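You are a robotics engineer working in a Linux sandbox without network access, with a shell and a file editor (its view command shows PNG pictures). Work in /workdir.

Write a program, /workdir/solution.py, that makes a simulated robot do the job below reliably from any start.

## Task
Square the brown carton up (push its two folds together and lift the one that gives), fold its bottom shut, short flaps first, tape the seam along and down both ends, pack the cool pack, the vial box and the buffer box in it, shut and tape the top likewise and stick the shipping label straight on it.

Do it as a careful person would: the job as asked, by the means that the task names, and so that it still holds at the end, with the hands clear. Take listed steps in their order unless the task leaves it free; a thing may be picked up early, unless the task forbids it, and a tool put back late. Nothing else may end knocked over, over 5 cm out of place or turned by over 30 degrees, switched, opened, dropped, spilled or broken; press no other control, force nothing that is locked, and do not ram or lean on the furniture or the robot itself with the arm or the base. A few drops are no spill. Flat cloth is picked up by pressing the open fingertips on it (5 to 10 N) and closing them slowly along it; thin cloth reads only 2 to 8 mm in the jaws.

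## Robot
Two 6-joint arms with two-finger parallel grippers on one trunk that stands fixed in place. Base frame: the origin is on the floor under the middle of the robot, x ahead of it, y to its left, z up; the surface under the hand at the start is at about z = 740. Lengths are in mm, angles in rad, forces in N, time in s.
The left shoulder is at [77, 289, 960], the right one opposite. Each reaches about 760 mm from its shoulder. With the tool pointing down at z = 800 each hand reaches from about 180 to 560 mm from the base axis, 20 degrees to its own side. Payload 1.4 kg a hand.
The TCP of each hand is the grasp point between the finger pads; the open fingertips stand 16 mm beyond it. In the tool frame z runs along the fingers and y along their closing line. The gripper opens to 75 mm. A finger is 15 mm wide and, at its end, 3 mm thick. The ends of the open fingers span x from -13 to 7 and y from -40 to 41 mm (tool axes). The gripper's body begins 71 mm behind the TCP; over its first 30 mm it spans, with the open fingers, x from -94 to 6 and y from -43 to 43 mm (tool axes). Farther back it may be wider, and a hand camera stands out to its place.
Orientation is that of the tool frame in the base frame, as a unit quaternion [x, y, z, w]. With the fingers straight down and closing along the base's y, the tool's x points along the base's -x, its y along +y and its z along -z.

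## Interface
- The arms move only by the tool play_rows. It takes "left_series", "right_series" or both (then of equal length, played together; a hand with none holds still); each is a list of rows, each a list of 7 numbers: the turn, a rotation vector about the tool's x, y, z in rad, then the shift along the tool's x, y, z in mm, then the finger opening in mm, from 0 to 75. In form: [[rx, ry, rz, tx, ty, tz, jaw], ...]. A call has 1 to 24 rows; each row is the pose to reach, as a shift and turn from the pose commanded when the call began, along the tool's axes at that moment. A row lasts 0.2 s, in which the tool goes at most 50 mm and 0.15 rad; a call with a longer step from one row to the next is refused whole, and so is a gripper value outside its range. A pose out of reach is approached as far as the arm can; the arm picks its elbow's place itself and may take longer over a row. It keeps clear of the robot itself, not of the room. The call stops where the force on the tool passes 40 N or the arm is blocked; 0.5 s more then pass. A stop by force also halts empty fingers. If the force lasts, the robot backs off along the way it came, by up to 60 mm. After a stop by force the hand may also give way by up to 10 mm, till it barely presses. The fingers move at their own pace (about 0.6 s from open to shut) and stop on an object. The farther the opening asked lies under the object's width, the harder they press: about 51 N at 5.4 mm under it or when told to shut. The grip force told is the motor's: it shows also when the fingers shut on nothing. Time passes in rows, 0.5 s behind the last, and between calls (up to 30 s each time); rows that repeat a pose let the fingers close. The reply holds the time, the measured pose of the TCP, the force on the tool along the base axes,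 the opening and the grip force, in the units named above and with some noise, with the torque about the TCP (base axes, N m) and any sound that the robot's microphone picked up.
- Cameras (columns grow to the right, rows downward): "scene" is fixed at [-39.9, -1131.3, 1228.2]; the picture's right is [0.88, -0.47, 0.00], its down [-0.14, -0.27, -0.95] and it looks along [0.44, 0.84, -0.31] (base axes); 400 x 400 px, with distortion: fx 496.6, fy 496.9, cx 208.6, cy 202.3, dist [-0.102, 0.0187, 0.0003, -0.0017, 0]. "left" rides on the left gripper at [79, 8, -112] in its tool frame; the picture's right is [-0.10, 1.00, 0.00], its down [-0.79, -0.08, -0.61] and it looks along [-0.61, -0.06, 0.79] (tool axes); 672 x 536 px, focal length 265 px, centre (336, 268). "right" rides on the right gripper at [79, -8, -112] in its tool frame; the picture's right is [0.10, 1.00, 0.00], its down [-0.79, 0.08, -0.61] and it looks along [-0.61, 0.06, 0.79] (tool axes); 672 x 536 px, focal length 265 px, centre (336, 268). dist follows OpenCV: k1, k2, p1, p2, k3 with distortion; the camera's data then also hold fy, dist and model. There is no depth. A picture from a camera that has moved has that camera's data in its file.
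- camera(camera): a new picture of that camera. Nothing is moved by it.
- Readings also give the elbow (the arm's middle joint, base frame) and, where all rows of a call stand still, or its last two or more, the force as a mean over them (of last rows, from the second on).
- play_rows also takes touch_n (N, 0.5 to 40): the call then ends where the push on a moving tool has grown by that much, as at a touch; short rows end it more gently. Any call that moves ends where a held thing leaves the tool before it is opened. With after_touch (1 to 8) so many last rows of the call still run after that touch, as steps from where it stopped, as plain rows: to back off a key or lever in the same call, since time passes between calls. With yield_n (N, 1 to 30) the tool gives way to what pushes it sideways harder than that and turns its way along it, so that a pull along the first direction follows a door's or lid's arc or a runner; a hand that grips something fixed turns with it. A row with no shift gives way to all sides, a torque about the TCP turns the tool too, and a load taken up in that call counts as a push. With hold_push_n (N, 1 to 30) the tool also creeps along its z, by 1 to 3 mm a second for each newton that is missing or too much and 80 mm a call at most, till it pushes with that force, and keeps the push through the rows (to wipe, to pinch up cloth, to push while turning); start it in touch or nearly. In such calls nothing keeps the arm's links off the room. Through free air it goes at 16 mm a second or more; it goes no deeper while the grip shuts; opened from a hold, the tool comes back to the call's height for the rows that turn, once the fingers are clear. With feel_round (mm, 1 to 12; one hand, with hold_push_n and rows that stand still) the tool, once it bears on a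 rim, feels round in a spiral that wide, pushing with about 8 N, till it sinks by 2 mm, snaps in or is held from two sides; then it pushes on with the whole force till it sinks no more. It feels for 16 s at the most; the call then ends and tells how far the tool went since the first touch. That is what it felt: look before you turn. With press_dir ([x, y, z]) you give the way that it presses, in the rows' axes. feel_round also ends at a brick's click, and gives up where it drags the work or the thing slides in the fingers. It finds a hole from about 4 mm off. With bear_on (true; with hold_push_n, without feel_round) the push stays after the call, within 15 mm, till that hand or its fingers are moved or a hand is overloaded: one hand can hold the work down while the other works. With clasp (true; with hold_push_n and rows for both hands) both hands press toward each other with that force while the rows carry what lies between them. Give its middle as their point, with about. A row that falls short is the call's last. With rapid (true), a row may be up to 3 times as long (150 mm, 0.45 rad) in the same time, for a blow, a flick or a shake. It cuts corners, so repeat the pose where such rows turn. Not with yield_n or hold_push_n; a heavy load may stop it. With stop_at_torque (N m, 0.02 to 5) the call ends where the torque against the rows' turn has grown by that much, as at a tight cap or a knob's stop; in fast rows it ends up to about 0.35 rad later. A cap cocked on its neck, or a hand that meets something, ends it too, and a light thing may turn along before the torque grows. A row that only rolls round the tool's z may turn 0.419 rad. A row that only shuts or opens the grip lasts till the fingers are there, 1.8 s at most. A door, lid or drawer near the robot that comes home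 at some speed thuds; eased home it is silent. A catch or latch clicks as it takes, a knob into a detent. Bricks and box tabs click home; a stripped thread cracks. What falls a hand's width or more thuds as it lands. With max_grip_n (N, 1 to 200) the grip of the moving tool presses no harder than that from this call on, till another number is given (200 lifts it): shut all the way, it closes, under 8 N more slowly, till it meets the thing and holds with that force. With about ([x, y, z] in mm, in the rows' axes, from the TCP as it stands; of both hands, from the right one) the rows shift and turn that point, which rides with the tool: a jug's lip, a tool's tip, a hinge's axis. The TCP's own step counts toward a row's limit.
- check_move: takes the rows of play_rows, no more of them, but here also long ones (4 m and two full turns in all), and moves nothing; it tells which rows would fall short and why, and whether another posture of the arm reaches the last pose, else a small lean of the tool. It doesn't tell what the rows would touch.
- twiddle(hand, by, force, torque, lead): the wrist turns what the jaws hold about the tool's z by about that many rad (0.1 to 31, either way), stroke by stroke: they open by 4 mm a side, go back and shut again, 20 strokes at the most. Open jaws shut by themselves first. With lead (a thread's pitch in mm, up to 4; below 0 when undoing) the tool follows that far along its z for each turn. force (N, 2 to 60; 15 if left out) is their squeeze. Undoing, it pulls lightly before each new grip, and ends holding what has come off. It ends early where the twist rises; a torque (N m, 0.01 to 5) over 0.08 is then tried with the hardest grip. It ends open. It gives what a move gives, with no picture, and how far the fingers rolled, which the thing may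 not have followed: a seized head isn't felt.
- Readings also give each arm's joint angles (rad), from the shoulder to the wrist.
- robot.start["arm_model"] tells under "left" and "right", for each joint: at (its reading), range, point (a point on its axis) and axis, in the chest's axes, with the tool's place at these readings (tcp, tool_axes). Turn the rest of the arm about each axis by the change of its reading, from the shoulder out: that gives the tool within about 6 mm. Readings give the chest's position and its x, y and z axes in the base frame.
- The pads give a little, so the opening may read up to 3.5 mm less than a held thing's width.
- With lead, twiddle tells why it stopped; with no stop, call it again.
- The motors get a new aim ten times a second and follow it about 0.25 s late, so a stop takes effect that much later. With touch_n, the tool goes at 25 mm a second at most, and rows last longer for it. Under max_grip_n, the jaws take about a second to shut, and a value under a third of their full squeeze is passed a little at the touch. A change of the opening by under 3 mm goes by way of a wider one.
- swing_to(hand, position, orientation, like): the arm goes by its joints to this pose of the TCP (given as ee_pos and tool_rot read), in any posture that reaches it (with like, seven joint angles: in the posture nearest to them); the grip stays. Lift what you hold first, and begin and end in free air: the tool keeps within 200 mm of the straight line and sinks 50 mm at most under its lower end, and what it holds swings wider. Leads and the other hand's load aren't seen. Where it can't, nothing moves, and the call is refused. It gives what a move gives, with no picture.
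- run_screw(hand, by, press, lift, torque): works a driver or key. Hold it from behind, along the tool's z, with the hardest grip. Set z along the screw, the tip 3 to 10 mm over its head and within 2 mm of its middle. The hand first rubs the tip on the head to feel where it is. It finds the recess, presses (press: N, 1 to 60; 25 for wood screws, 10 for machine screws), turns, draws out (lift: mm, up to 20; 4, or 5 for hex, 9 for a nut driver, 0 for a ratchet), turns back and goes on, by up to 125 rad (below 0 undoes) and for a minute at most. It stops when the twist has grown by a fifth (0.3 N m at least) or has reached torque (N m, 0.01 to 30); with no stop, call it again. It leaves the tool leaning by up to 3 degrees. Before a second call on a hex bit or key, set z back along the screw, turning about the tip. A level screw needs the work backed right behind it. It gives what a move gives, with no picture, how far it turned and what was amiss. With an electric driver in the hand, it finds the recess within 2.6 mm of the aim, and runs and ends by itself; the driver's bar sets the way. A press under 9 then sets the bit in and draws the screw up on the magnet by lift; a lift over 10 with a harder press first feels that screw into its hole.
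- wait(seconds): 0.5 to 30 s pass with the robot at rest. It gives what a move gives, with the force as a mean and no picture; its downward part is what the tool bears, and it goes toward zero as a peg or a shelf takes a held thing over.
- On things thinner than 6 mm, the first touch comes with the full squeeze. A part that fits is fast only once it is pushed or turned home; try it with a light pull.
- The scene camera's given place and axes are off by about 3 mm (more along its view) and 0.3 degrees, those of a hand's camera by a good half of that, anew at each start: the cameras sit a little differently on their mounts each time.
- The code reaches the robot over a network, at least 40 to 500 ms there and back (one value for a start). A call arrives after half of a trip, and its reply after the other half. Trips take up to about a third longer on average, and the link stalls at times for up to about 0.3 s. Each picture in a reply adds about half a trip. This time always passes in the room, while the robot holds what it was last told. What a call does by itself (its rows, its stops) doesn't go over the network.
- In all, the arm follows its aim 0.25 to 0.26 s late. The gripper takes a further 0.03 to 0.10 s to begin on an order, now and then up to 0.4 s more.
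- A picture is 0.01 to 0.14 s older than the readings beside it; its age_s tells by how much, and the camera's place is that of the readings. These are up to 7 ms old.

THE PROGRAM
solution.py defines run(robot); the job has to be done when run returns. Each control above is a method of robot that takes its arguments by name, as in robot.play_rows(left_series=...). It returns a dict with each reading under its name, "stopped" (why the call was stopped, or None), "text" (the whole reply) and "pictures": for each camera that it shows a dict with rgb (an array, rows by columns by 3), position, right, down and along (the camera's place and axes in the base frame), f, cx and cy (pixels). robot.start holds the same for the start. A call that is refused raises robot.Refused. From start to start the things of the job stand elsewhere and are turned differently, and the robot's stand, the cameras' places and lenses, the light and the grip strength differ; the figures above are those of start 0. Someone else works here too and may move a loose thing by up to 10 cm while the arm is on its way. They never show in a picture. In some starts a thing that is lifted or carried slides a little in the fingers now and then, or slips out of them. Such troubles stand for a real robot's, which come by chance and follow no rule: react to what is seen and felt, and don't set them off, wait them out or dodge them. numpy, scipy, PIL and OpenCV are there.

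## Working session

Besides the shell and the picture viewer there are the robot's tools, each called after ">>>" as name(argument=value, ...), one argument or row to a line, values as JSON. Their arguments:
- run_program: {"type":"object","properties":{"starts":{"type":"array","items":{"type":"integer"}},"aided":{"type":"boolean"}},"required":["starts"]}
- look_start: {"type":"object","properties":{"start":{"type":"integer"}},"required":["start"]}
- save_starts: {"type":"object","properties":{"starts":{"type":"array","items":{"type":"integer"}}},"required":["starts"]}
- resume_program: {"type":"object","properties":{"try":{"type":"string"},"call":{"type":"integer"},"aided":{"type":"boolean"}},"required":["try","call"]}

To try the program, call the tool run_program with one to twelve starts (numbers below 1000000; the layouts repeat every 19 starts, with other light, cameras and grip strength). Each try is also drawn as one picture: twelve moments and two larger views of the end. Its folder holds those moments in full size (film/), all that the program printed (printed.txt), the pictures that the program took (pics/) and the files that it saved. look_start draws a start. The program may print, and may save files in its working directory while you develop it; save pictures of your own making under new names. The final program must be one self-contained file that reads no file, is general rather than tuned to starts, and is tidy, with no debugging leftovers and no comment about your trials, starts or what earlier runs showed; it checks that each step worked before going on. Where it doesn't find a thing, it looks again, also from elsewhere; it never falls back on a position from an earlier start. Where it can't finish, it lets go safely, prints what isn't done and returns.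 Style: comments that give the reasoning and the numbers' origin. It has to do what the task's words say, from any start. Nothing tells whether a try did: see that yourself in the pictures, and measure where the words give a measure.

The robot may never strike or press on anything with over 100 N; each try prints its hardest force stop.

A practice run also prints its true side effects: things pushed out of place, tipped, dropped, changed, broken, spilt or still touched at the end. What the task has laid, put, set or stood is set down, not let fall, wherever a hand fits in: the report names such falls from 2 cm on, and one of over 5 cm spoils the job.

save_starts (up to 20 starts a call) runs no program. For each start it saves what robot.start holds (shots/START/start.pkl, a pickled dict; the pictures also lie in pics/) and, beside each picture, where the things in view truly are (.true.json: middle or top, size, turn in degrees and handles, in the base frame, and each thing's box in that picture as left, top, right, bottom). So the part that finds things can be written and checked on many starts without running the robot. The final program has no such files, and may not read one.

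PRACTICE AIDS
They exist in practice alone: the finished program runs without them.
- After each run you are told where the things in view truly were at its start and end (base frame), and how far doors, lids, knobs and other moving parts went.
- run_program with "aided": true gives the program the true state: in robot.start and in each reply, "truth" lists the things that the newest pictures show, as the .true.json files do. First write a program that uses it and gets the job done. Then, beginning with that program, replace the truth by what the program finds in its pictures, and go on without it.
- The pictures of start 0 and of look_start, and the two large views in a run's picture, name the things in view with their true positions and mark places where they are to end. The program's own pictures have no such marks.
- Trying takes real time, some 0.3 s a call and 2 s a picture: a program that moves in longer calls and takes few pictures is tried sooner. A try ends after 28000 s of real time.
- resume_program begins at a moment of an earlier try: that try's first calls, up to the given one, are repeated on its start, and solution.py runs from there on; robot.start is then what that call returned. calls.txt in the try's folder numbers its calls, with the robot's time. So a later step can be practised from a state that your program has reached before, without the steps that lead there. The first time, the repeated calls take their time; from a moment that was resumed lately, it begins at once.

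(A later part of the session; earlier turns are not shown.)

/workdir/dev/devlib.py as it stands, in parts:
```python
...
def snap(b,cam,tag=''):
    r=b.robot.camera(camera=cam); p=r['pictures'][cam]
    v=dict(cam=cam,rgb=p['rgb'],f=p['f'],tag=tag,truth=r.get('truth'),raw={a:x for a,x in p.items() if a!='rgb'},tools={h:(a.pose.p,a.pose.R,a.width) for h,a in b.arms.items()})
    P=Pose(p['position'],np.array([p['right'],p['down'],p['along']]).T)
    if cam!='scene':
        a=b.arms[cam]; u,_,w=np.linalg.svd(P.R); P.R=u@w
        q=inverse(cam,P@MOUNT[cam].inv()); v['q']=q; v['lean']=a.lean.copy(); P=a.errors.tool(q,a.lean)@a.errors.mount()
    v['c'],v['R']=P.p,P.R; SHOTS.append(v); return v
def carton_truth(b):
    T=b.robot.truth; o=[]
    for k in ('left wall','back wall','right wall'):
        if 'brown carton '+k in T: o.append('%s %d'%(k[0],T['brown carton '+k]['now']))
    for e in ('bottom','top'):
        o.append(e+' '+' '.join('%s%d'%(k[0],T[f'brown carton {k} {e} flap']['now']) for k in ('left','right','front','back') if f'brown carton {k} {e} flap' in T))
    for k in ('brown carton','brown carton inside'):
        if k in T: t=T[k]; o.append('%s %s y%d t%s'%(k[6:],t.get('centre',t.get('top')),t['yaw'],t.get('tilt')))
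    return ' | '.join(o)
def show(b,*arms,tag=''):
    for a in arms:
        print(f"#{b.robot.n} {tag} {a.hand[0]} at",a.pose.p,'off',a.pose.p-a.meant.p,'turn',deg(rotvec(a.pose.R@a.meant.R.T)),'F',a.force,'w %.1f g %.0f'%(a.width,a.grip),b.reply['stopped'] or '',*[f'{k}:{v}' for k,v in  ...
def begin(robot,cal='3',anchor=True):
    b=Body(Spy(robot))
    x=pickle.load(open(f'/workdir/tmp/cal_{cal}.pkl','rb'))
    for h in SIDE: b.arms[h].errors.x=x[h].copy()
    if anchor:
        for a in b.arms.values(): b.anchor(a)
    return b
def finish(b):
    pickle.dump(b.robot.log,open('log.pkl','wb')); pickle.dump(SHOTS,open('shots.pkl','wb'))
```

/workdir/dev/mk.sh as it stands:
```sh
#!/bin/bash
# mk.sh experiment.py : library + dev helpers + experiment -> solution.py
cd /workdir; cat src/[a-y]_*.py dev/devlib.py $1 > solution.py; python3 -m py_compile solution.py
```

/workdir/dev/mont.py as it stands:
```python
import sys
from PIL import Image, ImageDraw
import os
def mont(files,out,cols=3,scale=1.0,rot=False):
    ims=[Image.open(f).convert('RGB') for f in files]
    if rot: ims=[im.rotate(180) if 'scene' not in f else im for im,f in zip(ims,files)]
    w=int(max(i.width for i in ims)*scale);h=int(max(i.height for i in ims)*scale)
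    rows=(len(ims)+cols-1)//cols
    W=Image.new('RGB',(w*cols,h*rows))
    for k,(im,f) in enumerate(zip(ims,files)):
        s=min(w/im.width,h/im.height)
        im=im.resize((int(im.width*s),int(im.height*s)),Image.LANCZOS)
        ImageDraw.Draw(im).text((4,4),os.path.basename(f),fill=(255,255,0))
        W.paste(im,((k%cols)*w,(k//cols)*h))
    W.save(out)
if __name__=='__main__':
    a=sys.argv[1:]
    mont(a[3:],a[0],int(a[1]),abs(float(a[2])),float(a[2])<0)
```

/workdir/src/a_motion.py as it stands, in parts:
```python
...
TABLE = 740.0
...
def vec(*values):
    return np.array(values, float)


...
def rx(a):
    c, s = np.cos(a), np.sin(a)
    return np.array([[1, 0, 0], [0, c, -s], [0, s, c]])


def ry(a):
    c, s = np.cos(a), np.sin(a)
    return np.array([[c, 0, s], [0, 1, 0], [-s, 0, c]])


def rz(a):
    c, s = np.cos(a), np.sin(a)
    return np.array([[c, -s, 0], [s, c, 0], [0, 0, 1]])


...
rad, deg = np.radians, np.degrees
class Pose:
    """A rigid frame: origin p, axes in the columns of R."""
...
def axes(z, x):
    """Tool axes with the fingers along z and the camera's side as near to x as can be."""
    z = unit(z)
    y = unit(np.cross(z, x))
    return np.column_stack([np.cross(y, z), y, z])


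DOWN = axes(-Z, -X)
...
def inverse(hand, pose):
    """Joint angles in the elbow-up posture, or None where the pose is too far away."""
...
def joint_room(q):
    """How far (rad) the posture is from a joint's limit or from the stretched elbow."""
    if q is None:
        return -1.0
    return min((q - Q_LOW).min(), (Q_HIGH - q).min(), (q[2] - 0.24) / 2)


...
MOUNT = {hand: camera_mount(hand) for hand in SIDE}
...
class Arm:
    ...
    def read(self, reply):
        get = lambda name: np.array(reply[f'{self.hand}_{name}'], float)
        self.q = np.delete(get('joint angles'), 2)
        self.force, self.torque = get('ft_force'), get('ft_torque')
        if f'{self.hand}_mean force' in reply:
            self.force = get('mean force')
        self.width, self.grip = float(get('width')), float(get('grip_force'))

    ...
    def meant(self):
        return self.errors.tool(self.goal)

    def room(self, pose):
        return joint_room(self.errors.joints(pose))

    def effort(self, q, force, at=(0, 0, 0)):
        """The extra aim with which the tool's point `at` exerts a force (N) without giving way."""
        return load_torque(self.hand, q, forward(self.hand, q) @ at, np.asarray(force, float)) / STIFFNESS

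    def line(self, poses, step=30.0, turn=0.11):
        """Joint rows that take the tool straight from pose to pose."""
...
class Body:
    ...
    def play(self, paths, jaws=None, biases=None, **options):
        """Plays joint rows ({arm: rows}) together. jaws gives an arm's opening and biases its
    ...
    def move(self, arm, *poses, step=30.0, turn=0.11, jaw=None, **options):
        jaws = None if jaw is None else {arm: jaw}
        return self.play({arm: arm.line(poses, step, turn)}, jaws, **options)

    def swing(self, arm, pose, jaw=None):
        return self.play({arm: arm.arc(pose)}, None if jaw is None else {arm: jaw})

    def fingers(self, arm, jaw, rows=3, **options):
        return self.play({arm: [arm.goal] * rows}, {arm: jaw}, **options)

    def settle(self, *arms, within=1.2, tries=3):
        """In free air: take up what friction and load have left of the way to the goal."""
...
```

>>> resume_program(
  try="007_start7",
  call=26,
  aided=true,
)

```text
start 7: the program ran to its end; ended at 78 s after 22 calls; force stops 0; side effects: sample carton is still touched; sample carton right is still touched; picture: runs/010_start7/film.png
truly, at the start (base frame, mm): brown carton middle [415.0, 75.0, 742.0], turned -90.0 degrees; cool pack middle [554.0, 380.0, 752.0], turned 157.0 degrees; brown carton inside top [370.0, 75.0, 818.0], turned -90.0 degrees; vial box middle [370.0, 260.0, 760.0], turned -2.0 degrees; buffer box middle [502.0, 255.0, 758.0], turned -47.0 degrees; shipping label middle [600.0, -225.0, 815.0], turned -90.0 degrees; brown carton back bottom flap middle [326.0, -75.0, 751.0], turned to 0.0 degrees (shut 90.0, open 0.0); brown carton left bottom flap middle [330.0, 110.0, 748.0], turned to 0.0 degrees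 (shut 90.0, open 0.0); brown carton back wall middle [415.0, -75.0, 751.0], turned to 178.0 degrees (shut 90.0, open 0.0); brown carton front bottom flap middle [326.0, 75.0, 742.0], turned to 0.0 degrees (shut 90.0, open 0.0); brown carton left wall middle [415.0, 110.0, 748.0], turned to 2.0 degrees (shut 90.0, open 0.0); brown carton back top flap middle [504.0, -75.0, 751.0], turned to 0.0 degrees (shut 90.0, open 0.0); brown carton left top flap middle [500.0, 110.0, 748.0], turned to 0.0 degrees (shut 90.0, open 0.0); brown carton front top flap middle [504.0, 75.0, 742.0], turned to 0.0 degrees (shut 90.0, open 0.0); red tape gun middle [439.0, -351.0, 769.0], turned 10.0 degrees; label feeder middle [626.0, -225.0, 777.0], turned -90.0 degrees
truly, at the end (base frame, mm): brown carton middle [413.0, 88.0, 754.0], turned -90.0 degrees; cool pack middle [554.0, 380.0, 752.0], turned 157.0 degrees; brown carton inside top [368.0, 96.0, 830.0], turned -90.0 degrees; vial box middle [372.0, 345.0, 760.0], turned 3.0 degrees; buffer box middle [438.0, 423.0, 758.0], turned 0.0 degrees; shipping label middle [600.0, -225.0, 815.0], turned -90.0 degrees; brown carton right wall middle [412.0, -96.0, 776.0], turned to 2.0 degrees (shut 90.0, open 0.0); brown carton left wall middle [413.0, 124.0, 756.0], turned to 2.0 degrees (shut 90.0, open 0.0); brown carton back wall middle [412.0, -60.0, 779.0], turned to 178.0 degrees (shut 90.0, open 0.0); brown carton right bottom flap middle [327.0, -95.0, 776.0], turned to -0.0 degrees (shut 90.0, open 0.0); brown carton left bottom flap middle [328.0, 124.0, 756.0], turned to 0.0 degrees (shut 90.0, open 0.0); brown carton left top flap middle [498.0, 123.0, 756.0], turned to 0.0 degrees (shut 90.0, open 0.0); brown carton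 back bottom flap middle [323.0, -60.0, 779.0], turned to 0.0 degrees (shut 90.0, open 0.0); brown carton back top flap middle [501.0, -60.0, 779.0], turned to 0.0 degrees (shut 90.0, open 0.0); brown carton front bottom flap middle [324.0, 88.0, 754.0], turned to -0.0 degrees (shut 90.0, open 0.0); red tape gun middle [439.0, -351.0, 769.0], turned 10.0 degrees
truly, parts that move: brown carton back bottom flap turns from 90 (shut) to 0 (open) degrees: 0 at the start, 0 to 0 on the way, 0 at the end; brown carton left bottom flap turns from 90 (shut) to 0 (open) degrees: 0 at the start, 0 to 0 on the way, 0 at the end; brown carton back wall turns from 90 (shut) to 0 (open) degrees: 178 at the start, 178 to 178 on the way, 178 at the end; brown carton front bottom flap turns from 90 (shut) to 0 (open) degrees: 0 at the start, 0 to 0 on the way, -0 at the end; brown carton left wall turns from 90 (shut) to 0 (open) degrees: 2 at the start, 2 to 2 on the way, 2 at the end; brown carton back top flap turns from 90 (shut) to 0 (open) degrees: 0 at the start, 0 to 0 on the way, 0 at the end; brown carton left top flap turns from 90 (shut) to 0 (open) degrees: 0 at the start, 0 to 0 on the way, 0 at the end; brown carton front top flap turns from 90 (shut) to 0 (open) degrees: 0 at the start, 0 to 0 on the way, 0 at the end
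 y-90 tNone
#14 10 r at [ 415.  -176.7  758.4] off [3.3 4.2 1.7] turn [ 0.6 -0.9  0.1] F [-1.2 -8.4  1. ] w 0.0 g 43 
#14 10 l at [415.7 205.5 750.7] off [ 2.   0.8 -1.2] turn [-0.1 -0.2  0.4] F [ 3.4  7.3 11.7] w 0.2 g 40 
l 2 | b 178 | r 2 | bottom l0 r0 f0 b0 | top l0 r0 b0 | carton [415.0, 85.0, 742.0] y-90 t0 | carton inside [371.0, 85.0, 819.0] y-90 tNone
#15 10 r at [ 411.6 -175.9  772.2] off [-0.   5.   1.5] turn [ 0.4 -0.3  0.4] F [ 3.1 -6.2 -1.6] w 0.0 g 43 
#15 10 l at [415.7 205.5 750.7] off [ 2.   0.8 -1.2] turn [-0.1 -0.2  0.4] F [ 1.6  7.3 13.5] w 0.2 g 40 
l 2 | b 178 | r 2 | bottom l0 r0 f0 b0 | top l0 r0 b0 | carton [414.0, 85.0, 746.0] y-90 t2 | carton inside [370.0, 88.0, 822.0] y-90 tNone
#17 10 r at [ 411.3 -174.7  792.2] off [-0.4  3.2  1.5] turn [0.3 0.  0.3] F [ 0.2 -8.7 -2.1] w 0.0 g 44 
#17 10 l at [415.7 205.5 750.7] off [ 2.   0.8 -1.2] turn [-0.1 -0.2  0.4] F [ 3.1  7.4 11.9] w 0.2 g 40 
l 2 | b 178 | r 2 | bottom l0 r0 f0 b0 | top l0 r0 b0 | carton [414.0, 86.0, 752.0] y-90 t5 | carton inside [370.0, 93.0, 828.0] y-90 tNone
#18 13 r at [ 410.8 -172.9  794.4] off [-0.8  4.9  3.7] turn [0.5 0.1 0.4] F [ -0.5 -10.8  -2. ] w 0.0 g 44 
#18 13 l at [415.7 205.4 750.9] off [ 2.   0.7 -1.1] turn [-0.1 -0.2  0.4] F [ 0.2  8.3 13.3] w 0.2 g 40 
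l 2 | b 178 | r 2 | bottom l0 r0 f0 b0 | top l0 r0 b0 | carton [414.0, 86.0, 752.0] y-90 t5 | carton inside [369.0, 93.0, 829.0] y-90 tNone
#19 16 r at [ 410.5 -171.1  795.1] off [-1.2  6.8  4.3] turn [ 0.5 -0.   0.6] F [  1.9 -12.   -2. ] w 0.0 g 44 
#19 16 l at [414.6 205.8 751.2] off [ 0.9  1.1 -0.8] turn [-0.3  0.1  0.5] F [-1.1 10.6 13.9] w 0.2 g 40 
l 2 | b 178 | r 2 | bottom l0 r0 f0 b0 | top l0 r0 b0 | carton [413.0, 87.0, 752.0] y-90 t6 | carton inside [369.0, 95.0, 829.0] y-90 tNone
#20 19 r at [ 410.2 -169.4  796.6] off [-1.4  8.5  5.9] turn [ 0.5 -0.   0.7] F [  4.7 -14.7  -0.5] w 0.0 g 44 
#20 19 l at [413.8 205.8 751.3] off [ 0.1  1.1 -0.7] turn [-0.3  0.2  0.4] F [-0.1 13.4 13.1] w 0.2 g 40 
l 2 | b 178 | r 2 | bottom l0 r0 f0 b0 | top l0 r0 b0 | carton [413.0, 88.0, 753.0] y-90 t6 | carton inside [368.0, 96.0, 829.0] y-90 tNone
#21 22 r at [ 410.9 -168.1  799. ] off [-0.7  9.8  8.2] turn [ 0.8 -0.   0.6] F [  0.7 -17.2  -0.3] w 0.0 g 43 
#21 22 l at [414.4 205.9 751.8] off [ 0.7  1.2 -0.2] turn [-0.3  0.1  0.3] F [-3.5 12.6 13.8] w 0.2 g 40 
l 2 | b 178 | r 2 | bottom l0 r0 f0 b0 | top l0 r0 b0 | carton [413.0, 88.0, 754.0] y-90 t6 | carton inside [368.0, 96.0, 830.0] y-90 tNone
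```

```bash
cd /workdir && head -24 runs/010_start7/printed.txt
```

```text
#5  l at [416.6 208.  750.5] off [ 2.9  3.3 -1.5] turn [ 0.7 -0.6  0.3] F [-1.2  2.  12. ] w 0.2 g 40 
#11  r at [ 409.7 -204.2  756.3] off [-1.9 -1.3 -0.4] turn [ 0.  -0.3 -0.1] F [-2.4  0.1  3.3] w 0.0 g 43 
#12  r at [ 413.8 -182.9  757.3] off [ 2.1 -2.   0.5] turn [-0.2 -0.6 -0.1] F [-5.4 -2.7  2.1] w 0.0 g 44 
#12  l at [416.2 207.5 750.3] off [ 2.5  2.8 -1.7] turn [ 0.5 -0.5  0.3] F [ 0.   2.1 13.9] w 0.2 g 40 
l 2 | b 178 | r 2 | bottom l0 r0 f0 b0 | top l0 r0 b0 | carton [415.0, 82.0, 742.0] y-90 t0 | carton inside [371.0, 82.0, 818.0] y-90 tNone
#13 5 r at [ 415.  -178.1  758.4] off [3.3 2.7 1.7] turn [ 0.4 -0.8  0. ] F [-4.7 -5.2  0.8] w 0.0 g 44 
#13 5 l at [416.2 207.  750.7] off [ 2.5  2.3 -1.3] turn [ 0.3 -0.4  0.4] F [ 1.4  3.5 12.1] w 0.2 g 40 
l 2 | b 178 | r 2 | bottom l0 r0 f0 b0 | top l0 r0 b0 | carton [415.0, 85.0, 742.0] y-90 t0 | carton inside [371.0, 85.0, 819.0] y-90 tNone
#14 10 r at [ 415.  -176.7  758.4] off [3.3 4.2 1.7] turn [ 0.6 -0.9  0.1] F [-1.2 -8.4  1. ] w 0.0 g 43 
#14 10 l at [415.7 205.5 750.7] off [ 2.   0.8 -1.2] turn [-0.1 -0.2  0.4] F [ 3.4  7.3 11.7] w 0.2 g 40 
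l 2 | b 178 | r 2 | bottom l0 r0 f0 b0 | top l0 r0 b0 | carton [415.0, 85.0, 742.0] y-90 t0 | carton inside [371.0, 85.0, 819.0] y-90 tNone
#15 10 r at [ 411.6 -175.9  772.2] off [-0.   5.   1.5] turn [ 0.4 -0.3  0.4] F [ 3.1 -6.2 -1.6] w 0.0 g 43 
#15 10 l at [415.7 205.5 750.7] off [ 2.   0.8 -1.2] turn [-0.1 -0.2  0.4] F [ 1.6  7.3 13.5] w 0.2 g 40 
l 2 | b 178 | r 2 | bottom l0 r0 f0 b0 | top l0 r0 b0 | carton [414.0, 85.0, 746.0] y-90 t2 | carton inside [370.0, 88.0, 822.0] y-90 tNone
#17 10 r at [ 411.3 -174.7  792.2] off [-0.4  3.2  1.5] turn [0.3 0.  0.3] F [ 0.2 -8.7 -2.1] w 0.0 g 44 
#17 10 l at [415.7 205.5 750.7] off [ 2.   0.8 -1.2] turn [-0.1 -0.2  0.4] F [ 3.1  7.4 11.9] w 0.2 g 40 
l 2 | b 178 | r 2 | bottom l0 r0 f0 b0 | top l0 r0 b0 | carton [414.0, 86.0, 752.0] y-90 t5 | carton inside [370.0, 93.0, 828.0] y-90 tNone
#18 13 r at [ 410.8 -172.9  794.4] off [-0.8  4.9  3.7] turn [0.5 0.1 0.4] F [ -0.5 -10.8  -2. ] w 0.0 g 44 
#18 13 l at [415.7 205.4 750.9] off [ 2.   0.7 -1.1] turn [-0.1 -0.2  0.4] F [ 0.2  8.3 13.3] w 0.2 g 40 
l 2 | b 178 | r 2 | bottom l0 r0 f0 b0 | top l0 r0 b0 | carton [414.0, 86.0, 752.0] y-90 t5 | carton inside [369.0, 93.0, 829.0] y-90 tNone
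#19 16 r at [ 410.5 -171.1  795.1] off [-1.2  6.8  4.3] turn [ 0.5 -0.   0.6] F [  1.9 -12.   -2. ] w 0.0 g 44 
#19 16 l at [414.6 205.8 751.2] off [ 0.9  1.1 -0.8] turn [-0.3  0.1  0.5] F [-1.1 10.6 13.9] w 0.2 g 40 
l 2 | b 178 | r 2 | bottom l0 r0 f0 b0 | top l0 r0 b0 | carton [413.0, 87.0, 752.0] y-90 t6 | carton inside [369.0, 95.0, 829.0] y-90 tNone
#20 19 r at [ 410.2 -169.4  796.6] off [-1.4  8.5  5.9] turn [ 0.5 -0.   0.7] F [  4.7 -14.7  -0.5] w 0.0 g 44 
```

```bash
cd /workdir && sed -i "s/o.append('%s %d'%(k\[0\],T\['brown carton '+k\]\['now'\]))/o.append('%s %.1f'%(k[0],T['brown carton '+k]['now']))/" dev/devlib.py && cat > dev/e6.py <<'EOF'
def run(robot):
    b=begin(robot,'7');L,R=b.left,b.right
    try:
        a=rad(30)
        RL=axes((0,-np.sin(a),-np.cos(a)),-X)
        lt=lambda y,z:Pose(vec(417,y,TABLE+z)-RL@(-3,0,16),RL)
        def rt(y,z,a,jaw,back=0):
            RR=axes((0,np.sin(rad(a)),-np.cos(rad(a))),-X); up=np.sign(RR[2,1])
            return Pose(vec(415,y,TABLE+z)-RR@(-3,-up*jaw/2,16-back),RR)
        b.move(L,lt(194,10),step=15); b.settle(L); b.move(L,lt(192,-1),step=4)
        dn=L.effort(L.goal,(0,0,-12),(-3,0,16)); b0=L.bias.copy()
        b.play({L:[L.goal]*4},biases={L:[b0,b0+dn]})
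        b.swing(R,rt(-200,100,45,36),jaw=36)
        b.move(R,rt(-200,15,45,36),step=15); b.settle(R); b.move(R,rt(-200,1,45,36),step=4)
        b.move(R,rt(-170,1,45,36),step=4)
        b.move(R,rt(-160,20,50,36),rt(-140,50,65,36),rt(-110,80,75,36),step=6)
        b.move(R,rt(-85,80,75,36),step=6); show(b,R,L); print(carton_truth(b))
        th=lambda:b.robot.truth['brown carton left wall']['now']
        for f in (6,10,14,18,22,26,30):
            b.play({L:[L.goal]*4,R:[R.goal]*4},biases={L:[L.bias,b0+L.effort(L.goal,(0,-f*.9,-12+f*.25),(-3,0,16))],R:[R.bias,R.effort(R.goal,(0,f,-f*.25),(-3,0,-40))]},jaws={R:36 if f<15 else 75})
            show(b,R,tag=str(f)); print(carton_truth(b))
            if th()>12: break
        snap(b,'right')
        y0=-24
        def arc(th):
            t=rad(th); r=100
            return rt(y0-r*np.cos(t)-3.5*np.sin(t),3.5+r*np.sin(t),55,75)
        if th()>12:
          rows=R.line([arc(t) for t in range(45,91,5)],step=6)
          b.play({R:rows,L:[L.goal]*len(rows)},biases={R:[R.bias,R.bias*0,R.bias*0,R.bias*0],L:[L.bias,b0+dn,b0+dn,b0+dn]}); show(b,R); snap(b,'right'); snap(b,'scene'); print(carton_truth(b))
          b.move(R,*[arc(t)+(0,-10,0) for t in range(85,44,-10)],step=10); show(b,R); snap(b,'right'); print(carton_truth(b))
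    except Failed as e: print(e)
    finish(b)
EOF
dev/mk.sh dev/e6.py
```

```text
(no output)
```

>>> resume_program(
  try="007_start7",
  call=26,
  aided=true,
)

```text
start 7: the program ran to its end; ended at 90 s after 26 calls; force stops 0; side effects: sample carton right is still touched; picture: runs/011_start7/film.png
truly, at the start (base frame, mm): brown carton middle [415.0, 75.0, 742.0], turned -90.0 degrees; cool pack middle [554.0, 380.0, 752.0], turned 157.0 degrees; brown carton inside top [370.0, 75.0, 818.0], turned -90.0 degrees; vial box middle [370.0, 260.0, 760.0], turned -2.0 degrees; buffer box middle [502.0, 255.0, 758.0], turned -47.0 degrees; shipping label middle [600.0, -225.0, 815.0], turned -90.0 degrees; brown carton back bottom flap middle [326.0, -75.0, 751.0], turned to 0.0 degrees (shut 90.0, open 0.0); brown carton left bottom flap middle [330.0, 110.0, 748.0], turned to 0.0 degrees (shut 90.0, open 0.0); brown carton back wall middle [415.0, -75.0, 751.0], turned to 178.0 degrees (shut 90.0, open 0.0); brown carton front bottom flap middle [326.0, 75.0, 742.0], turned to 0.0 degrees (shut 90.0, open 0.0); brown carton left wall middle [415.0, 110.0, 748.0], turned to 2.0 degrees (shut 90.0, open 0.0); brown carton back top flap middle [504.0, -75.0, 751.0], turned to 0.0 degrees (shut 90.0, open 0.0); brown carton left top flap middle [500.0, 110.0, 748.0], turned to 0.0 degrees (shut 90.0, open 0.0); brown carton front top flap middle [504.0, 75.0, 742.0], turned to 0.0 degrees (shut 90.0, open 0.0); red tape gun middle [439.0, -351.0, 769.0], turned 10.0 degrees; label feeder middle [626.0, -225.0, 777.0], turned -90.0 degrees
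truly, at the end (base frame, mm): brown carton middle [414.0, 81.0, 758.0], turned -90.0 degrees; cool pack middle [554.0, 380.0, 752.0], turned 157.0 degrees; brown carton inside top [370.0, 93.0, 834.0], turned -90.0 degrees; vial box middle [372.0, 345.0, 760.0], turned 3.0 degrees; buffer box middle [438.0, 423.0, 758.0], turned 0.0 degrees; shipping label middle [600.0, -225.0, 815.0], turned -90.0 degrees; brown carton right wall middle [413.0, -94.0, 811.0], turned to 20.3 degrees (shut 90.0, open 0.0); brown carton back wall middle [413.0, -50.0, 834.0], turned to 159.7 degrees (shut 90.0, open 0.0); brown carton left wall middle [414.0, 125.0, 782.0], turned to 20.3 degrees (shut 90.0, open 0.0); brown carton right bottom flap middle [328.0, -94.0, 811.0], turned to -0.0 degrees (shut 90.0, open 0.0); brown carton back bottom flap middle [325.0, -49.0, 834.0], turned to 0.0 degrees (shut 90.0, open 0.0); brown carton back top flap middle [502.0, -50.0, 834.0], turned to 0.0 degrees (shut 90.0, open 0.0); brown carton left bottom flap middle [329.0, 126.0, 782.0], turned to 0.0 degrees (shut 90.0, open 0.0); brown carton left top flap middle [499.0, 125.0, 782.0], turned to 0.0 degrees (shut 90.0, open 0.0); brown carton front bottom flap middle [325.0, 81.0, 758.0], turned to 0.1 degrees (shut 90.0, open 0.0); red tape gun middle [439.0, -351.0, 769.0], turned 10.0 degrees
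truly, parts that move: brown carton back bottom flap turns from 90 (shut) to 0 (open) degrees: 0 at the start, 0 to 0 on the way, 0 at the end; brown carton left bottom flap turns from 90 (shut) to 0 (open) degrees: 0 at the start, 0 to 0 on the way, 0 at the end; brown carton back wall turns from 90 (shut) to 0 (open) degrees: 178 at the start, 139.2 to 178 on the way, 159.7 at the end; brown carton front bottom flap turns from 90 (shut) to 0 (open) degrees: 0 at the start, 0 to 0.1 on the way, 0.1 at the end; brown carton left wall turns from 90 (shut) to 0 (open) degrees: 2 at the start, 2 to 40.8 on the way, 20.3 at the end; brown carton back top flap turns from 90 (shut) to 0 (open) degrees: 0 at the start, 0 to 0 on the way, 0 at the end; brown carton left top flap turns from 90 (shut) to 0 (open) degrees: 0 at the start, 0 to 0 on the way, 0 at the end; brown carton front top flap turns from 90 (shut) to 0 (open) degrees: 0 at the start, 0 to 0 on the way, 0 at the end
#15  r at [412.7 -98.6 838. ] off [ 0.8 -2.8 -3.5] turn [-0.2  0.4 -0.7] F [ 4.3 -3.5 -2.5] w 35.6 g 1 
#15  l at [413.1 202.6 752.3] off [-0.5  2.6 -0.6] turn [0.1 0.4 0.2] F [ 0.1  1.  12.9] w 0.2 g 40 
l 2.0 | b 178.0 | r 2.0 | bottom l0 r0 f0 b0 | top l0 r0 b0 | carton [416.0, 86.0, 770.0] y-90 t15 | carton inside [371.0, 105.0, 844.0] y-90 tNone
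#16 6 r at [410.7 -97.7 837.6] off [-1.2 -1.9 -3.9] turn [-0.3  0.7 -0.8] F [ 2.9 -7.  -1. ] w 35.5 g 0 
l 2.0 | b 178.0 | r 2.0 | bottom l0 r0 f0 b0 | top l0 r0 b0 | carton [415.0, 86.0, 770.0] y-90 t15 | carton inside [371.0, 105.0, 844.0] y-90 tNone
#17 10 r at [407.8 -96.2 837. ] off [-4.1 -0.4 -4.5] turn [-0.7  0.8 -0.3] F [-0.5 -8.1 -0.4] w 36.1 g 0 
l 2.0 | b 178.0 | r 2.0 | bottom l0 r0 f0 b0 | top l0 r0 b0 | carton [415.0, 86.0, 770.0] y-90 t15 | carton inside [370.0, 106.0, 844.0] y-90 tNone
#18 14 r at [407.3 -96.1 836. ] off [-4.6 -0.3 -5.5] turn [-1.   1.  -0.4] F [  3.  -12.9  -0.1] w 36.1 g 0 
l 2.0 | b 178.0 | r 2.0 | bottom l0 r0 f0 b0 | top l0 r0 b0 | carton [415.0, 86.0, 769.0] y-90 t15 | carton inside [370.0, 105.0, 844.0] y-90 tNone
#19 18 r at [406.1 -95.4 830. ] off [ -5.8   0.4 -11.5] turn [-2.7  0.9 -0.4] F [ -1.4 -12.1   2.5] w 75.1 g 1 
l 2.0 | b 178.0 | r 2.0 | bottom l0 r0 f0 b0 | top l0 r0 b0 | carton [414.0, 85.0, 763.0] y-90 t11 | carton inside [370.0, 100.0, 838.0] y-90 tNone
#20 22 r at [406.6 -92.4 825.1] off [ -5.3   3.4 -16.4] turn [-4.5  0.7 -0.6] F [  2.  -14.6   4.2] w 75.1 g 0 
l 16.8 | b 163.2 | r 16.8 | bottom l0 r0 f0 b0 | top l0 r0 b0 | carton [414.0, 83.0, 751.0] y-90 t5 | carton inside [369.0, 90.0, 827.0] y-90 tNone
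#22  r at [422.1 -58.5 861.3] off [ 10.2 -39.4 -22. ] turn [-8.8  0.9 -5. ] F [ -4.3 -15.8   2.6] w 75.1 g 1 
l 40.8 | b 139.2 | r 40.8 | bottom l0 r0 f0 b0 | top l0 r0 b0 | carton [417.0, 83.0, 755.0] y-89 t7 | carton inside [373.0, 91.0, 832.0] y-89 tNone
#25  r at [409.1 -98.5 851. ] off [-2.7  0.3 -3.1] turn [-0.6  0.3  0.3] F [-1.1  1.4  0.6] w 75.0 g 0 
l 20.3 | b 159.7 | r 20.3 | bottom l0 r0 f0 b0 | top l0 r0 b0 | carton [414.0, 81.0, 758.0] y-90 t9 | carton inside [370.0, 93.0, 834.0] y-90 tNone
```

```bash
cd /workdir && python3 dev/mont.py tmp/m.png 4 -0.6 runs/011_start7/pics/*_{right,scene}.png
```

```text
(no output)
```

View /workdir/tmp/m.png

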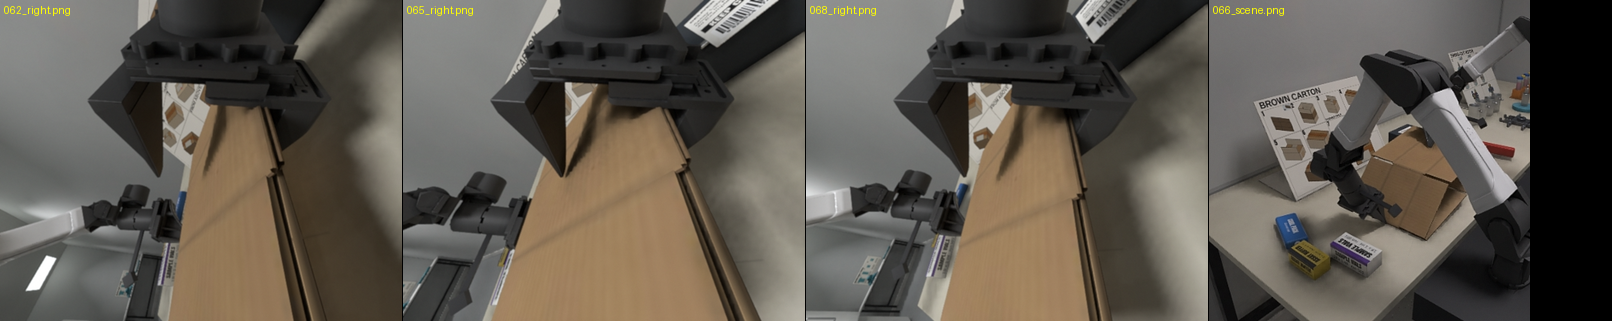

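```bash
cd /workdir && tail -3 runs/011_start7/calls.txt; cat > dev/e7.py <<'EOF'
def run(robot):
    b=begin(robot,'7');L,R=b.left,b.right
    try:
        def lt(y,z,a):
            RL=axes((0,-np.sin(rad(a)),-np.cos(rad(a))),-X)
            return Pose(vec(417,y,TABLE+z)-RL@(-3,0,16),RL)
        def rt(y,z,a=10):
            RR=axes((0,np.sin(rad(a)),-np.cos(rad(a))),-X)
            return Pose(vec(415,y,TABLE+z)-RR@(-3,0,16),RR)
        b.move(R,R.meant+(0,-10,-25),step=8); b.move(R,R.meant+(0,-75,20),step=10); print(carton_truth(b))
        b.move(L,lt(196,6,30),lt(198,8,60)); b.move(L,lt(196,1,60),step=4)
        dn=L.effort(L.goal,(0,0,-8),(-3,0,16)); b0=L.bias.copy()
        b.play({L:[L.goal]*4},biases={L:[b0,b0+dn]}); show(b,L)
        b.move(R,rt(-205,60),jaw=0); b.move(R,rt(-185,35),step=10)
        y0=-26
        def at(th,push=0):
            t=rad(th); a=10+max(0,th-70)*0
            return rt(y0-(150-push)*np.cos(t)-8,(150-push*.3)*np.sin(t)-14,a)
        b.move(R,at(20,25),step=5); show(b,R); print(carton_truth(b))
        last=20
        for th in (60,90,105,120):
            b.move(R,*[at(t,25) for t in range(last+5,th+1,5)],step=8); show(b,R,tag=str(th)); print(carton_truth(b)[:30]); last=th-20
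            if th==120: snap(b,'scene')
            b.move(R,at(th-20)+(0,-30,0),at(th-40)+(0,-30,0),step=10); print('  back',carton_truth(b))
            if th==90:
                b.fingers(R,0,rows=20); print('  later',carton_truth(b)[:30])
        b.move(R,R.meant+(0,-40,60)); b.move(L,L.meant+(0,20,30)); snap(b,'scene'); snap(b,'right')
        for k,t in b.robot.truth.items():
            if 'carton' in k: print(k,{a:v for a,v in t.items() if a in('centre','pivot','now','top','size')})
    except Failed as e: print(e)
    finish(b)
EOF
dev/mk.sh dev/e7.py
```

```text
50 86.4 s camera
51 89.3 s play_rows
52 89.6 s camera
```

>>> resume_program(
  try="011_start7",
  call=66,
  aided=true,
)

```text
refused: call: 1 to 52 in that try
```

>>> resume_program(
  try="011_start7",
  call=52,
  aided=true,
)

```text
start 7: the program ran to its end; ended at 154 s after 26 calls; force stops 0; side effects: sh vials is still touched; picture: runs/012_start7/film.png
truly, at the start (base frame, mm): brown carton middle [415.0, 75.0, 742.0], turned -90.0 degrees; cool pack middle [554.0, 380.0, 752.0], turned 157.0 degrees; brown carton inside top [370.0, 75.0, 818.0], turned -90.0 degrees; vial box middle [370.0, 260.0, 760.0], turned -2.0 degrees; buffer box middle [502.0, 255.0, 758.0], turned -47.0 degrees; shipping label middle [600.0, -225.0, 815.0], turned -90.0 degrees; brown carton back bottom flap middle [326.0, -75.0, 751.0], turned to 0.0 degrees (shut 90.0, open 0.0); brown carton left bottom flap middle [330.0, 110.0, 748.0], turned to 0.0 degrees (shut 90.0, open 0.0); brown carton back wall middle [415.0, -75.0, 751.0], turned to 178.0 degrees (shut 90.0, open 0.0); brown carton front bottom flap middle [326.0, 75.0, 742.0], turned to 0.0 degrees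 (shut 90.0, open 0.0); brown carton left wall middle [415.0, 110.0, 748.0], turned to 2.0 degrees (shut 90.0, open 0.0); brown carton back top flap middle [504.0, -75.0, 751.0], turned to 0.0 degrees (shut 90.0, open 0.0); brown carton left top flap middle [500.0, 110.0, 748.0], turned to 0.0 degrees (shut 90.0, open 0.0); brown carton front top flap middle [504.0, 75.0, 742.0], turned to 0.0 degrees (shut 90.0, open 0.0); red tape gun middle [439.0, -351.0, 769.0], turned 10.0 degrees; label feeder middle [626.0, -225.0, 777.0], turned -90.0 degrees
truly, at the end (base frame, mm): brown carton middle [413.0, 87.0, 742.0], turned -90.0 degrees; cool pack middle [554.0, 380.0, 752.0], turned 157.0 degrees; brown carton inside top [369.0, 87.0, 818.0], turned -90.0 degrees; vial box middle [370.0, 352.0, 760.0], turned 8.0 degrees; buffer box middle [438.0, 423.0, 758.0], turned 0.0 degrees; shipping label middle [600.0, -225.0, 815.0], turned -90.0 degrees; brown carton left wall middle [413.0, 125.0, 762.0], turned to 13.0 degrees (shut 90.0, open 0.0); brown carton left bottom flap middle [328.0, 125.0, 762.0], turned to 0.0 degrees (shut 90.0, open 0.0); brown carton left top flap middle [498.0, 125.0, 762.0], turned to 0.0 degrees (shut 90.0, open 0.0); brown carton front bottom flap middle [324.0, 87.0, 742.0], turned to 0.0 degrees (shut 90.0, open 0.0); brown carton front top flap middle [502.0, 87.0, 742.0], turned to 0.0 degrees (shut 90.0, open 0.0); brown carton back wall middle [413.0, -59.0, 779.0], turned to 167.0 degrees (shut 90.0, open 0.0); brown carton back bottom flap middle [324.0, -59.0, 779.0], turned to 0.0 degrees (shut 90.0, open 0.0); brown carton back top flap middle [502.0, -59.0, 779.0], turned to 0.0 degrees (shut 90.0, open 0.0); brown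 carton right bottom flap middle [328.0, -96.0, 759.0], turned to -0.0 degrees (shut 90.0, open 0.0); brown carton right top flap middle [498.0, -96.0, 759.0], turned to -0.0 degrees (shut 90.0, open 0.0)
truly, parts that move: brown carton back bottom flap turns from 90 (shut) to 0 (open) degrees: 0 at the start, 0 to 0 on the way, 0 at the end; brown carton left bottom flap turns from 90 (shut) to 0 (open) degrees: 0 at the start, 0 to 0 on the way, 0 at the end; brown carton back wall turns from 90 (shut) to 0 (open) degrees: 178 at the start, 134.2 to 178 on the way, 167 at the end; brown carton front bottom flap turns from 90 (shut) to 0 (open) degrees: 0 at the start, 0 to 0 on the way, 0 at the end; brown carton left wall turns from 90 (shut) to 0 (open) degrees: 2 at the start, 2 to 45.8 on the way, 13 at the end; brown carton back top flap turns from 90 (shut) to 0 (open) degrees: 0 at the start, 0 to 0 on the way, 0 at the end; brown carton left top flap turns from 90 (shut) to 0 (open) degrees: 0 at the start, 0 to 0 on the way, 0 at the end; brown carton front top flap turns from 90 (shut) to 0 (open) degrees: 0 at the start, 0 to 0 on the way, 0 at the end
409.6 -127.6  867.1] off [ -2.1 -28.2   2. ] turn [-5.5  0.5 -0.3] F [-1.6 -6.9  2.9] w 0.2 g 40 
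l 45.8 | b 134.2 | r 45.8 | bo
  back l 13.0 | b 167.0 | r 13.0 | bottom l0 r0 f0 b0 | top l0 b0 | carton [413.0, 87.0, 742.0] y-90 t0 | carton inside [369.0, 87.0, 818.0] y-90 tNone
#14 90 r at [412.1 -38.8 884.5] off [ 0.3 -1.9  0.3] turn [-0.1 -0.4  0.1] F [-5.9 -3.5 -0.9] w 0.2 g 40 
l 13.0 | b 167.0 | r 13.0 | bo
  back l 13.0 | b 167.0 | r 13.0 | bottom l0 r0 f0 b0 | top l0 b0 | carton [413.0, 87.0, 742.0] y-90 t0 | carton inside [369.0, 87.0, 818.0] y-90 tNone
  later l 13.0 | b 167.0 | r 13.0 | bo
#18 105 r at [412.1  -5.5 881.4] off [ 0.3 -0.9  2. ] turn [ 0.  -0.4 -0.3] F [-8.3 -5.6 -2.3] w 0.2 g 40 
l 13.0 | b 167.0 | r 13.0 | bo
  back l 13.0 | b 167.0 | r 13.0 | bottom l0 r0 f0 b0 | top l0 b0 | carton [413.0, 87.0, 742.0] y-90 t0 | carton inside [369.0, 87.0, 818.0] y-90 tNone
#20 120 r at [412.9  24.9 866.7] off [ 1.1 -0.7  1.6] turn [ 0.2 -0.4  0.1] F [-6.1 -5.2 -1.4] w 0.2 g 41 
l 13.0 | b 167.0 | r 13.0 | bo
  back l 13.0 | b 167.0 | r 13.0 | bottom l0 r0 f0 b0 | top l0 b0 | carton [413.0, 87.0, 742.0] y-90 t0 | carton inside [369.0, 87.0, 818.0] y-90 tNone
brown carton {'centre': [413.0, 87.0, 742.0], 'size': [220.0, 101.0, 4.0]}
brown carton inside {'top': [369.0, 87.0, 818.0], 'size': [208.0, 138.0]}
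brown carton right wall {'centre': [413.0, -96.0, 759.0], 'pivot': [413.0, -23.0, 743.0], 'now': 13.0}
brown carton back wall {'centre': [413.0, -59.0, 779.0], 'pivot': [413.0, -169.0, 777.0], 'now': 167.0}
brown carton left wall {'centre': [413.0, 125.0, 762.0], 'pivot': [413.0, 51.0, 778.0], 'now': 13.0}
brown carton right bottom flap {'centre': [328.0, -96.0, 759.0], 'pivot': [366.0, -96.0, 759.0], 'now': -0.0}
brown carton back bottom flap {'centre': [324.0, -59.0, 779.0], 'pivot': [363.0, -59.0, 779.0], 'now': 0.0}
brown carton back top flap {'centre': [502.0, -59.0, 779.0], 'pivot': [464.0, -59.0, 779.0], 'now': 0.0}
brown carton left bottom flap {'centre': [328.0, 125.0, 762.0], 'pivot': [366.0, 125.0, 762.0], 'now': 0.0}
brown carton left top flap {'centre': [498.0, 125.0, 762.0], 'pivot': [460.0, 125.0, 762.0], 'now': 0.0}
brown carton front bottom flap {'centre': [324.0, 87.0, 742.0], 'pivot': [363.0, 87.0, 742.0], 'now': 0.0}
brown carton front top flap {'centre': [502.0, 87.0, 742.0], 'pivot': [464.0, 87.0, 742.0], 'now': 0.0}
brown carton right top flap {'centre': [498.0, -96.0, 759.0], 'pivot': [460.0, -96.0, 759.0], 'now': -0.0}
```

```bash
cd /workdir && ls tmp | head -60; ls runs/003_start3/pics runs/004_start3/pics | grep png | tr '\n' ' '; cat dev/an7.py | head -40
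```

```text
B_005_start3.pkl
B_005_start7.pkl
C_005_start3.pkl
C_005_start7.pkl
D_005_start3.pkl
D_005_start7.pkl
V_005_start3.pkl
V_005_start7.pkl
all_left.png
all_right.png
all_scene.png
cal_3.pkl
cal_7.pkl
m.png
max_left.png
max_right.png
s0_left.png
s0_right.png
s0_scene.png
t.py
000_left.png 000_right.png 000_scene.png 002_left.png 004_left.png 006_left.png 008_left.png 011_left.png 014_right.png 000_left.png 000_right.png 000_scene.png 004_right.png 009_right.png 014_right.png 018_right.png 023_right.png 028_right.png 034_left.png from an6 import *
def fit(run,terms,base,prior):
    V,I,J,A,B=load(run)
    c=np.array([v['c1'] for v in V]);R=np.array([v['R1'] for v in V])
    r,da,db,X=epi(c,R,I,J,A,B,False);ok=(abs(r)<1.2)&(da>120)&(db>120)&(da<4000);I,J,A,B=I[ok],J[ok],A[ok],B[ok]
    n=12+6*len(terms);x=np.zeros((2,n));pr=np.tile(np.r_[[3]*3,[1.5]*3,[20 if base else .01]*3,[10 if base else .01]*3,[50]*6,prior],2)
    for it,sc in enumerate([30,10,3,2,1,1,1,1]):
        cR=[model(v,x[int(v['h']=='left')],terms) for v in V];c=np.array([a[0] for a in cR]);R=np.array([a[1] for a in cR])
        if it in(0,2):
          G=np.zeros((len(V),6,2,n))
          for i,v in enumerate(V):
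            a=int(v['h']=='left')
            for k in range(n):
                y=x[a].copy();y[k]+=.01;c2,R2=model(v,y,terms);W=R2@R[i].T;G[i,:,a,k]=np.r_[W[2,1]*1000,W[0,2]*1000,W[1,0]*1000,c2-c[i]]*100
          G=G.reshape(len(V)*6,-1)
        r,D=epi(c,R,I,J,A,B);w=1/(1+(r/sc)**2)/10
        H=G.T@(D.T@D.multiply(w[:,None])).toarray()@G+np.diag(1/pr**2);g=G.T@(D.T@(w*r))+x.ravel()/pr**2
        x-=np.linalg.solve(H,g).reshape(2,n)
    for v,a,b in zip(V,c,R): v['c2']=a;v['R2']=b
    return V,x
def ortho(v,x0,x1,y0,y1,z,s=2):
    xs=np.arange(x1,x0,-1/s);ys=np.arange(y1,y0,-1/s);X,Y=np.meshgrid(xs,ys,indexing='ij')
    P=(np.dstack([X,Y,np.full_like(X,z)])-v['c2'])@v['R2'];uv=P[...,:2]/np.maximum(P[...,2:],1)*v['f']+[335.5,267.5]
    return cv2.remap(v['img'],uv.astype(np.float32),None,cv2.INTER_LINEAR)
if __name__=='__main__':
  out=[]
  for run,cy in (('005_start3',-25),('005_start7',75)):
    V,x=fit(run,['off','sag','lash','lashg'],0,[5]*18);pickle.dump(V,open(f'tmp/C_{run}.pkl','wb'))
    row=[]
    for h in SIDE:
        o=np.median([ortho(v,265,565,cy-290,cy+140,752) for v in V if v['h']==h],0).astype(np.uint8)
        for xx in (415-127,415-50.5,415+50.5,415+127): cv2.line(o,(0,int((565-xx)*2)),(860,int((565-xx)*2)),(0,255,0),1)
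        for yy in (cy+110,cy-40,cy-260): cv2.line(o,(int((cy+140-yy)*2),0),(int((cy+140-yy)*2),600),(0,255,0),1)
        row.append(o)
    out.append(np.hstack(row))
  cv2.imwrite('tmp/m.png',np.vstack(out))
```

```bash
cd /workdir && python3 dev/mont.py tmp/m.png 3 -0.9 runs/004_start3/pics/0{04,09,14,18,23,28}_right.png
```

```text
(no output)
```

View /workdir/tmp/m.png

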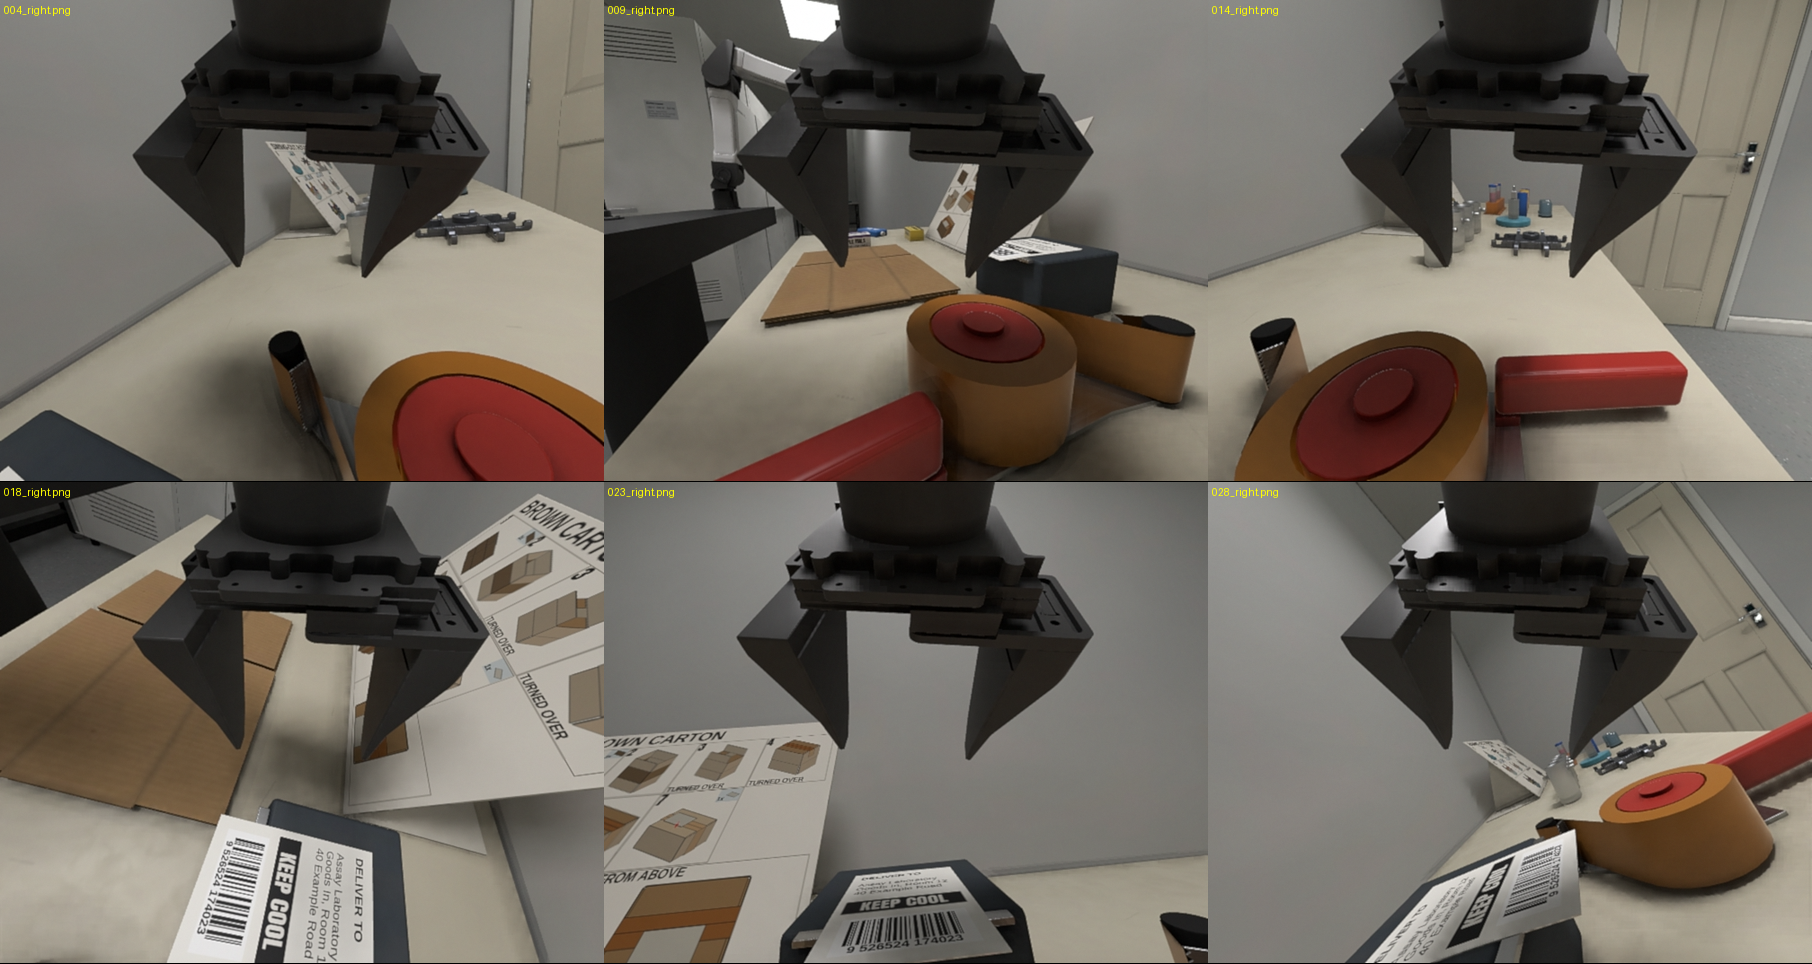

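```bash
cd /workdir && cat >> dev/devlib.py <<'EOF'
def ortho(v,x0,x1,y0,y1,z,s=2,F=None):
    """picture: up = +x, left = +y (of frame F)"""
    xs=np.arange(x1,x0,-1/s);ys=np.arange(y1,y0,-1/s);A,B=np.meshgrid(xs,ys,indexing='ij')
    W=np.dstack([A,B,np.full_like(A,z)]); W=W if F is None else F@W
    P=(W-v['c'])@v['R'];uv=P[...,:2]/np.maximum(P[...,2:],1)*v['f']+[335.5,267.5]
    return cv2.remap(v['rgb'],uv.astype(np.float32),None,cv2.INTER_CUBIC)
EOF
cat > dev/lib.py <<'EOF'
import glob
exec(''.join(open(f).read() for f in sorted(glob.glob('/workdir/src/[a-y]_*.py')))+open('/workdir/dev/devlib.py').read())
EOF
cat > dev/e8.py <<'EOF'
def run(robot):
    b=begin(robot,'7');L,R=b.left,b.right
    try:
        G=Pose((439,-351,740),rz(rad(10)))
        def cam(p,Rt): return Pose(G@p-G.R@Rt@MOUNT['right'].p,G.R@Rt)
        for p,Rt in (((-80,-30,260),rz(rad(80))@DOWN),((30,0,260),rz(rad(80))@DOWN),((130,0,230),rz(rad(80))@DOWN),((120,20,215),ry(-.3)@DOWN),((130,110,150),rx(-.7)@rz(rad(-90))@DOWN),((60,130,130),rx(-.8)@rz(rad(-90))@DOWN)):
            P=cam(p,Rt)
            if R.room(P)<0.02: print('no',p); continue
            b.move(R,R.meant+(0,0,max(0,920-R.meant.p[2]))); b.swing(R,P+(0,0,max(0,900-P.p[2])) if R.room(P+(0,0,max(0,900-P.p[2])))>0 else P); b.move(R,P); snap(b,'right'); show(b,R)
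    except Failed as e: print(e)
    finish(b)
EOF
python3 - <<'EOF'
exec(open('/workdir/dev/lib.py').read())
G=Pose((439,-351,740),rz(rad(10)))
def cam(p,Rt): return Pose(G@p-G.R@Rt@MOUNT['right'].p,G.R@Rt)
for p,Rt in (((-80,-30,260),rz(rad(80))@DOWN),((30,0,260),rz(rad(80))@DOWN),((130,0,230),rz(rad(80))@DOWN),((120,20,215),ry(-.3)@DOWN),((130,110,150),rx(-.7)@rz(rad(-90))@DOWN),((60,130,130),rx(-.8)@rz(rad(-90))@DOWN)):
    P=cam(p,Rt); print(P.p,joint_room(inverse('right',P)))
EOF
```

```text
[ 357.8 -315.2  887.5] 0.5795105389586455
[ 460.9 -266.6  887.5] 0.42292213241129484
[ 559.4 -249.2  857.5] 0.11890506508431353
[ 659.6 -284.1  870.9] -1.0
[ 578.5 -349.8  855. ] 0.29436070459620606
[ 506.6 -345.1  848.4] 0.5983275846204013
```

```bash
cd /workdir && dev/mk.sh dev/e8.py
```

```text
(no output)
```

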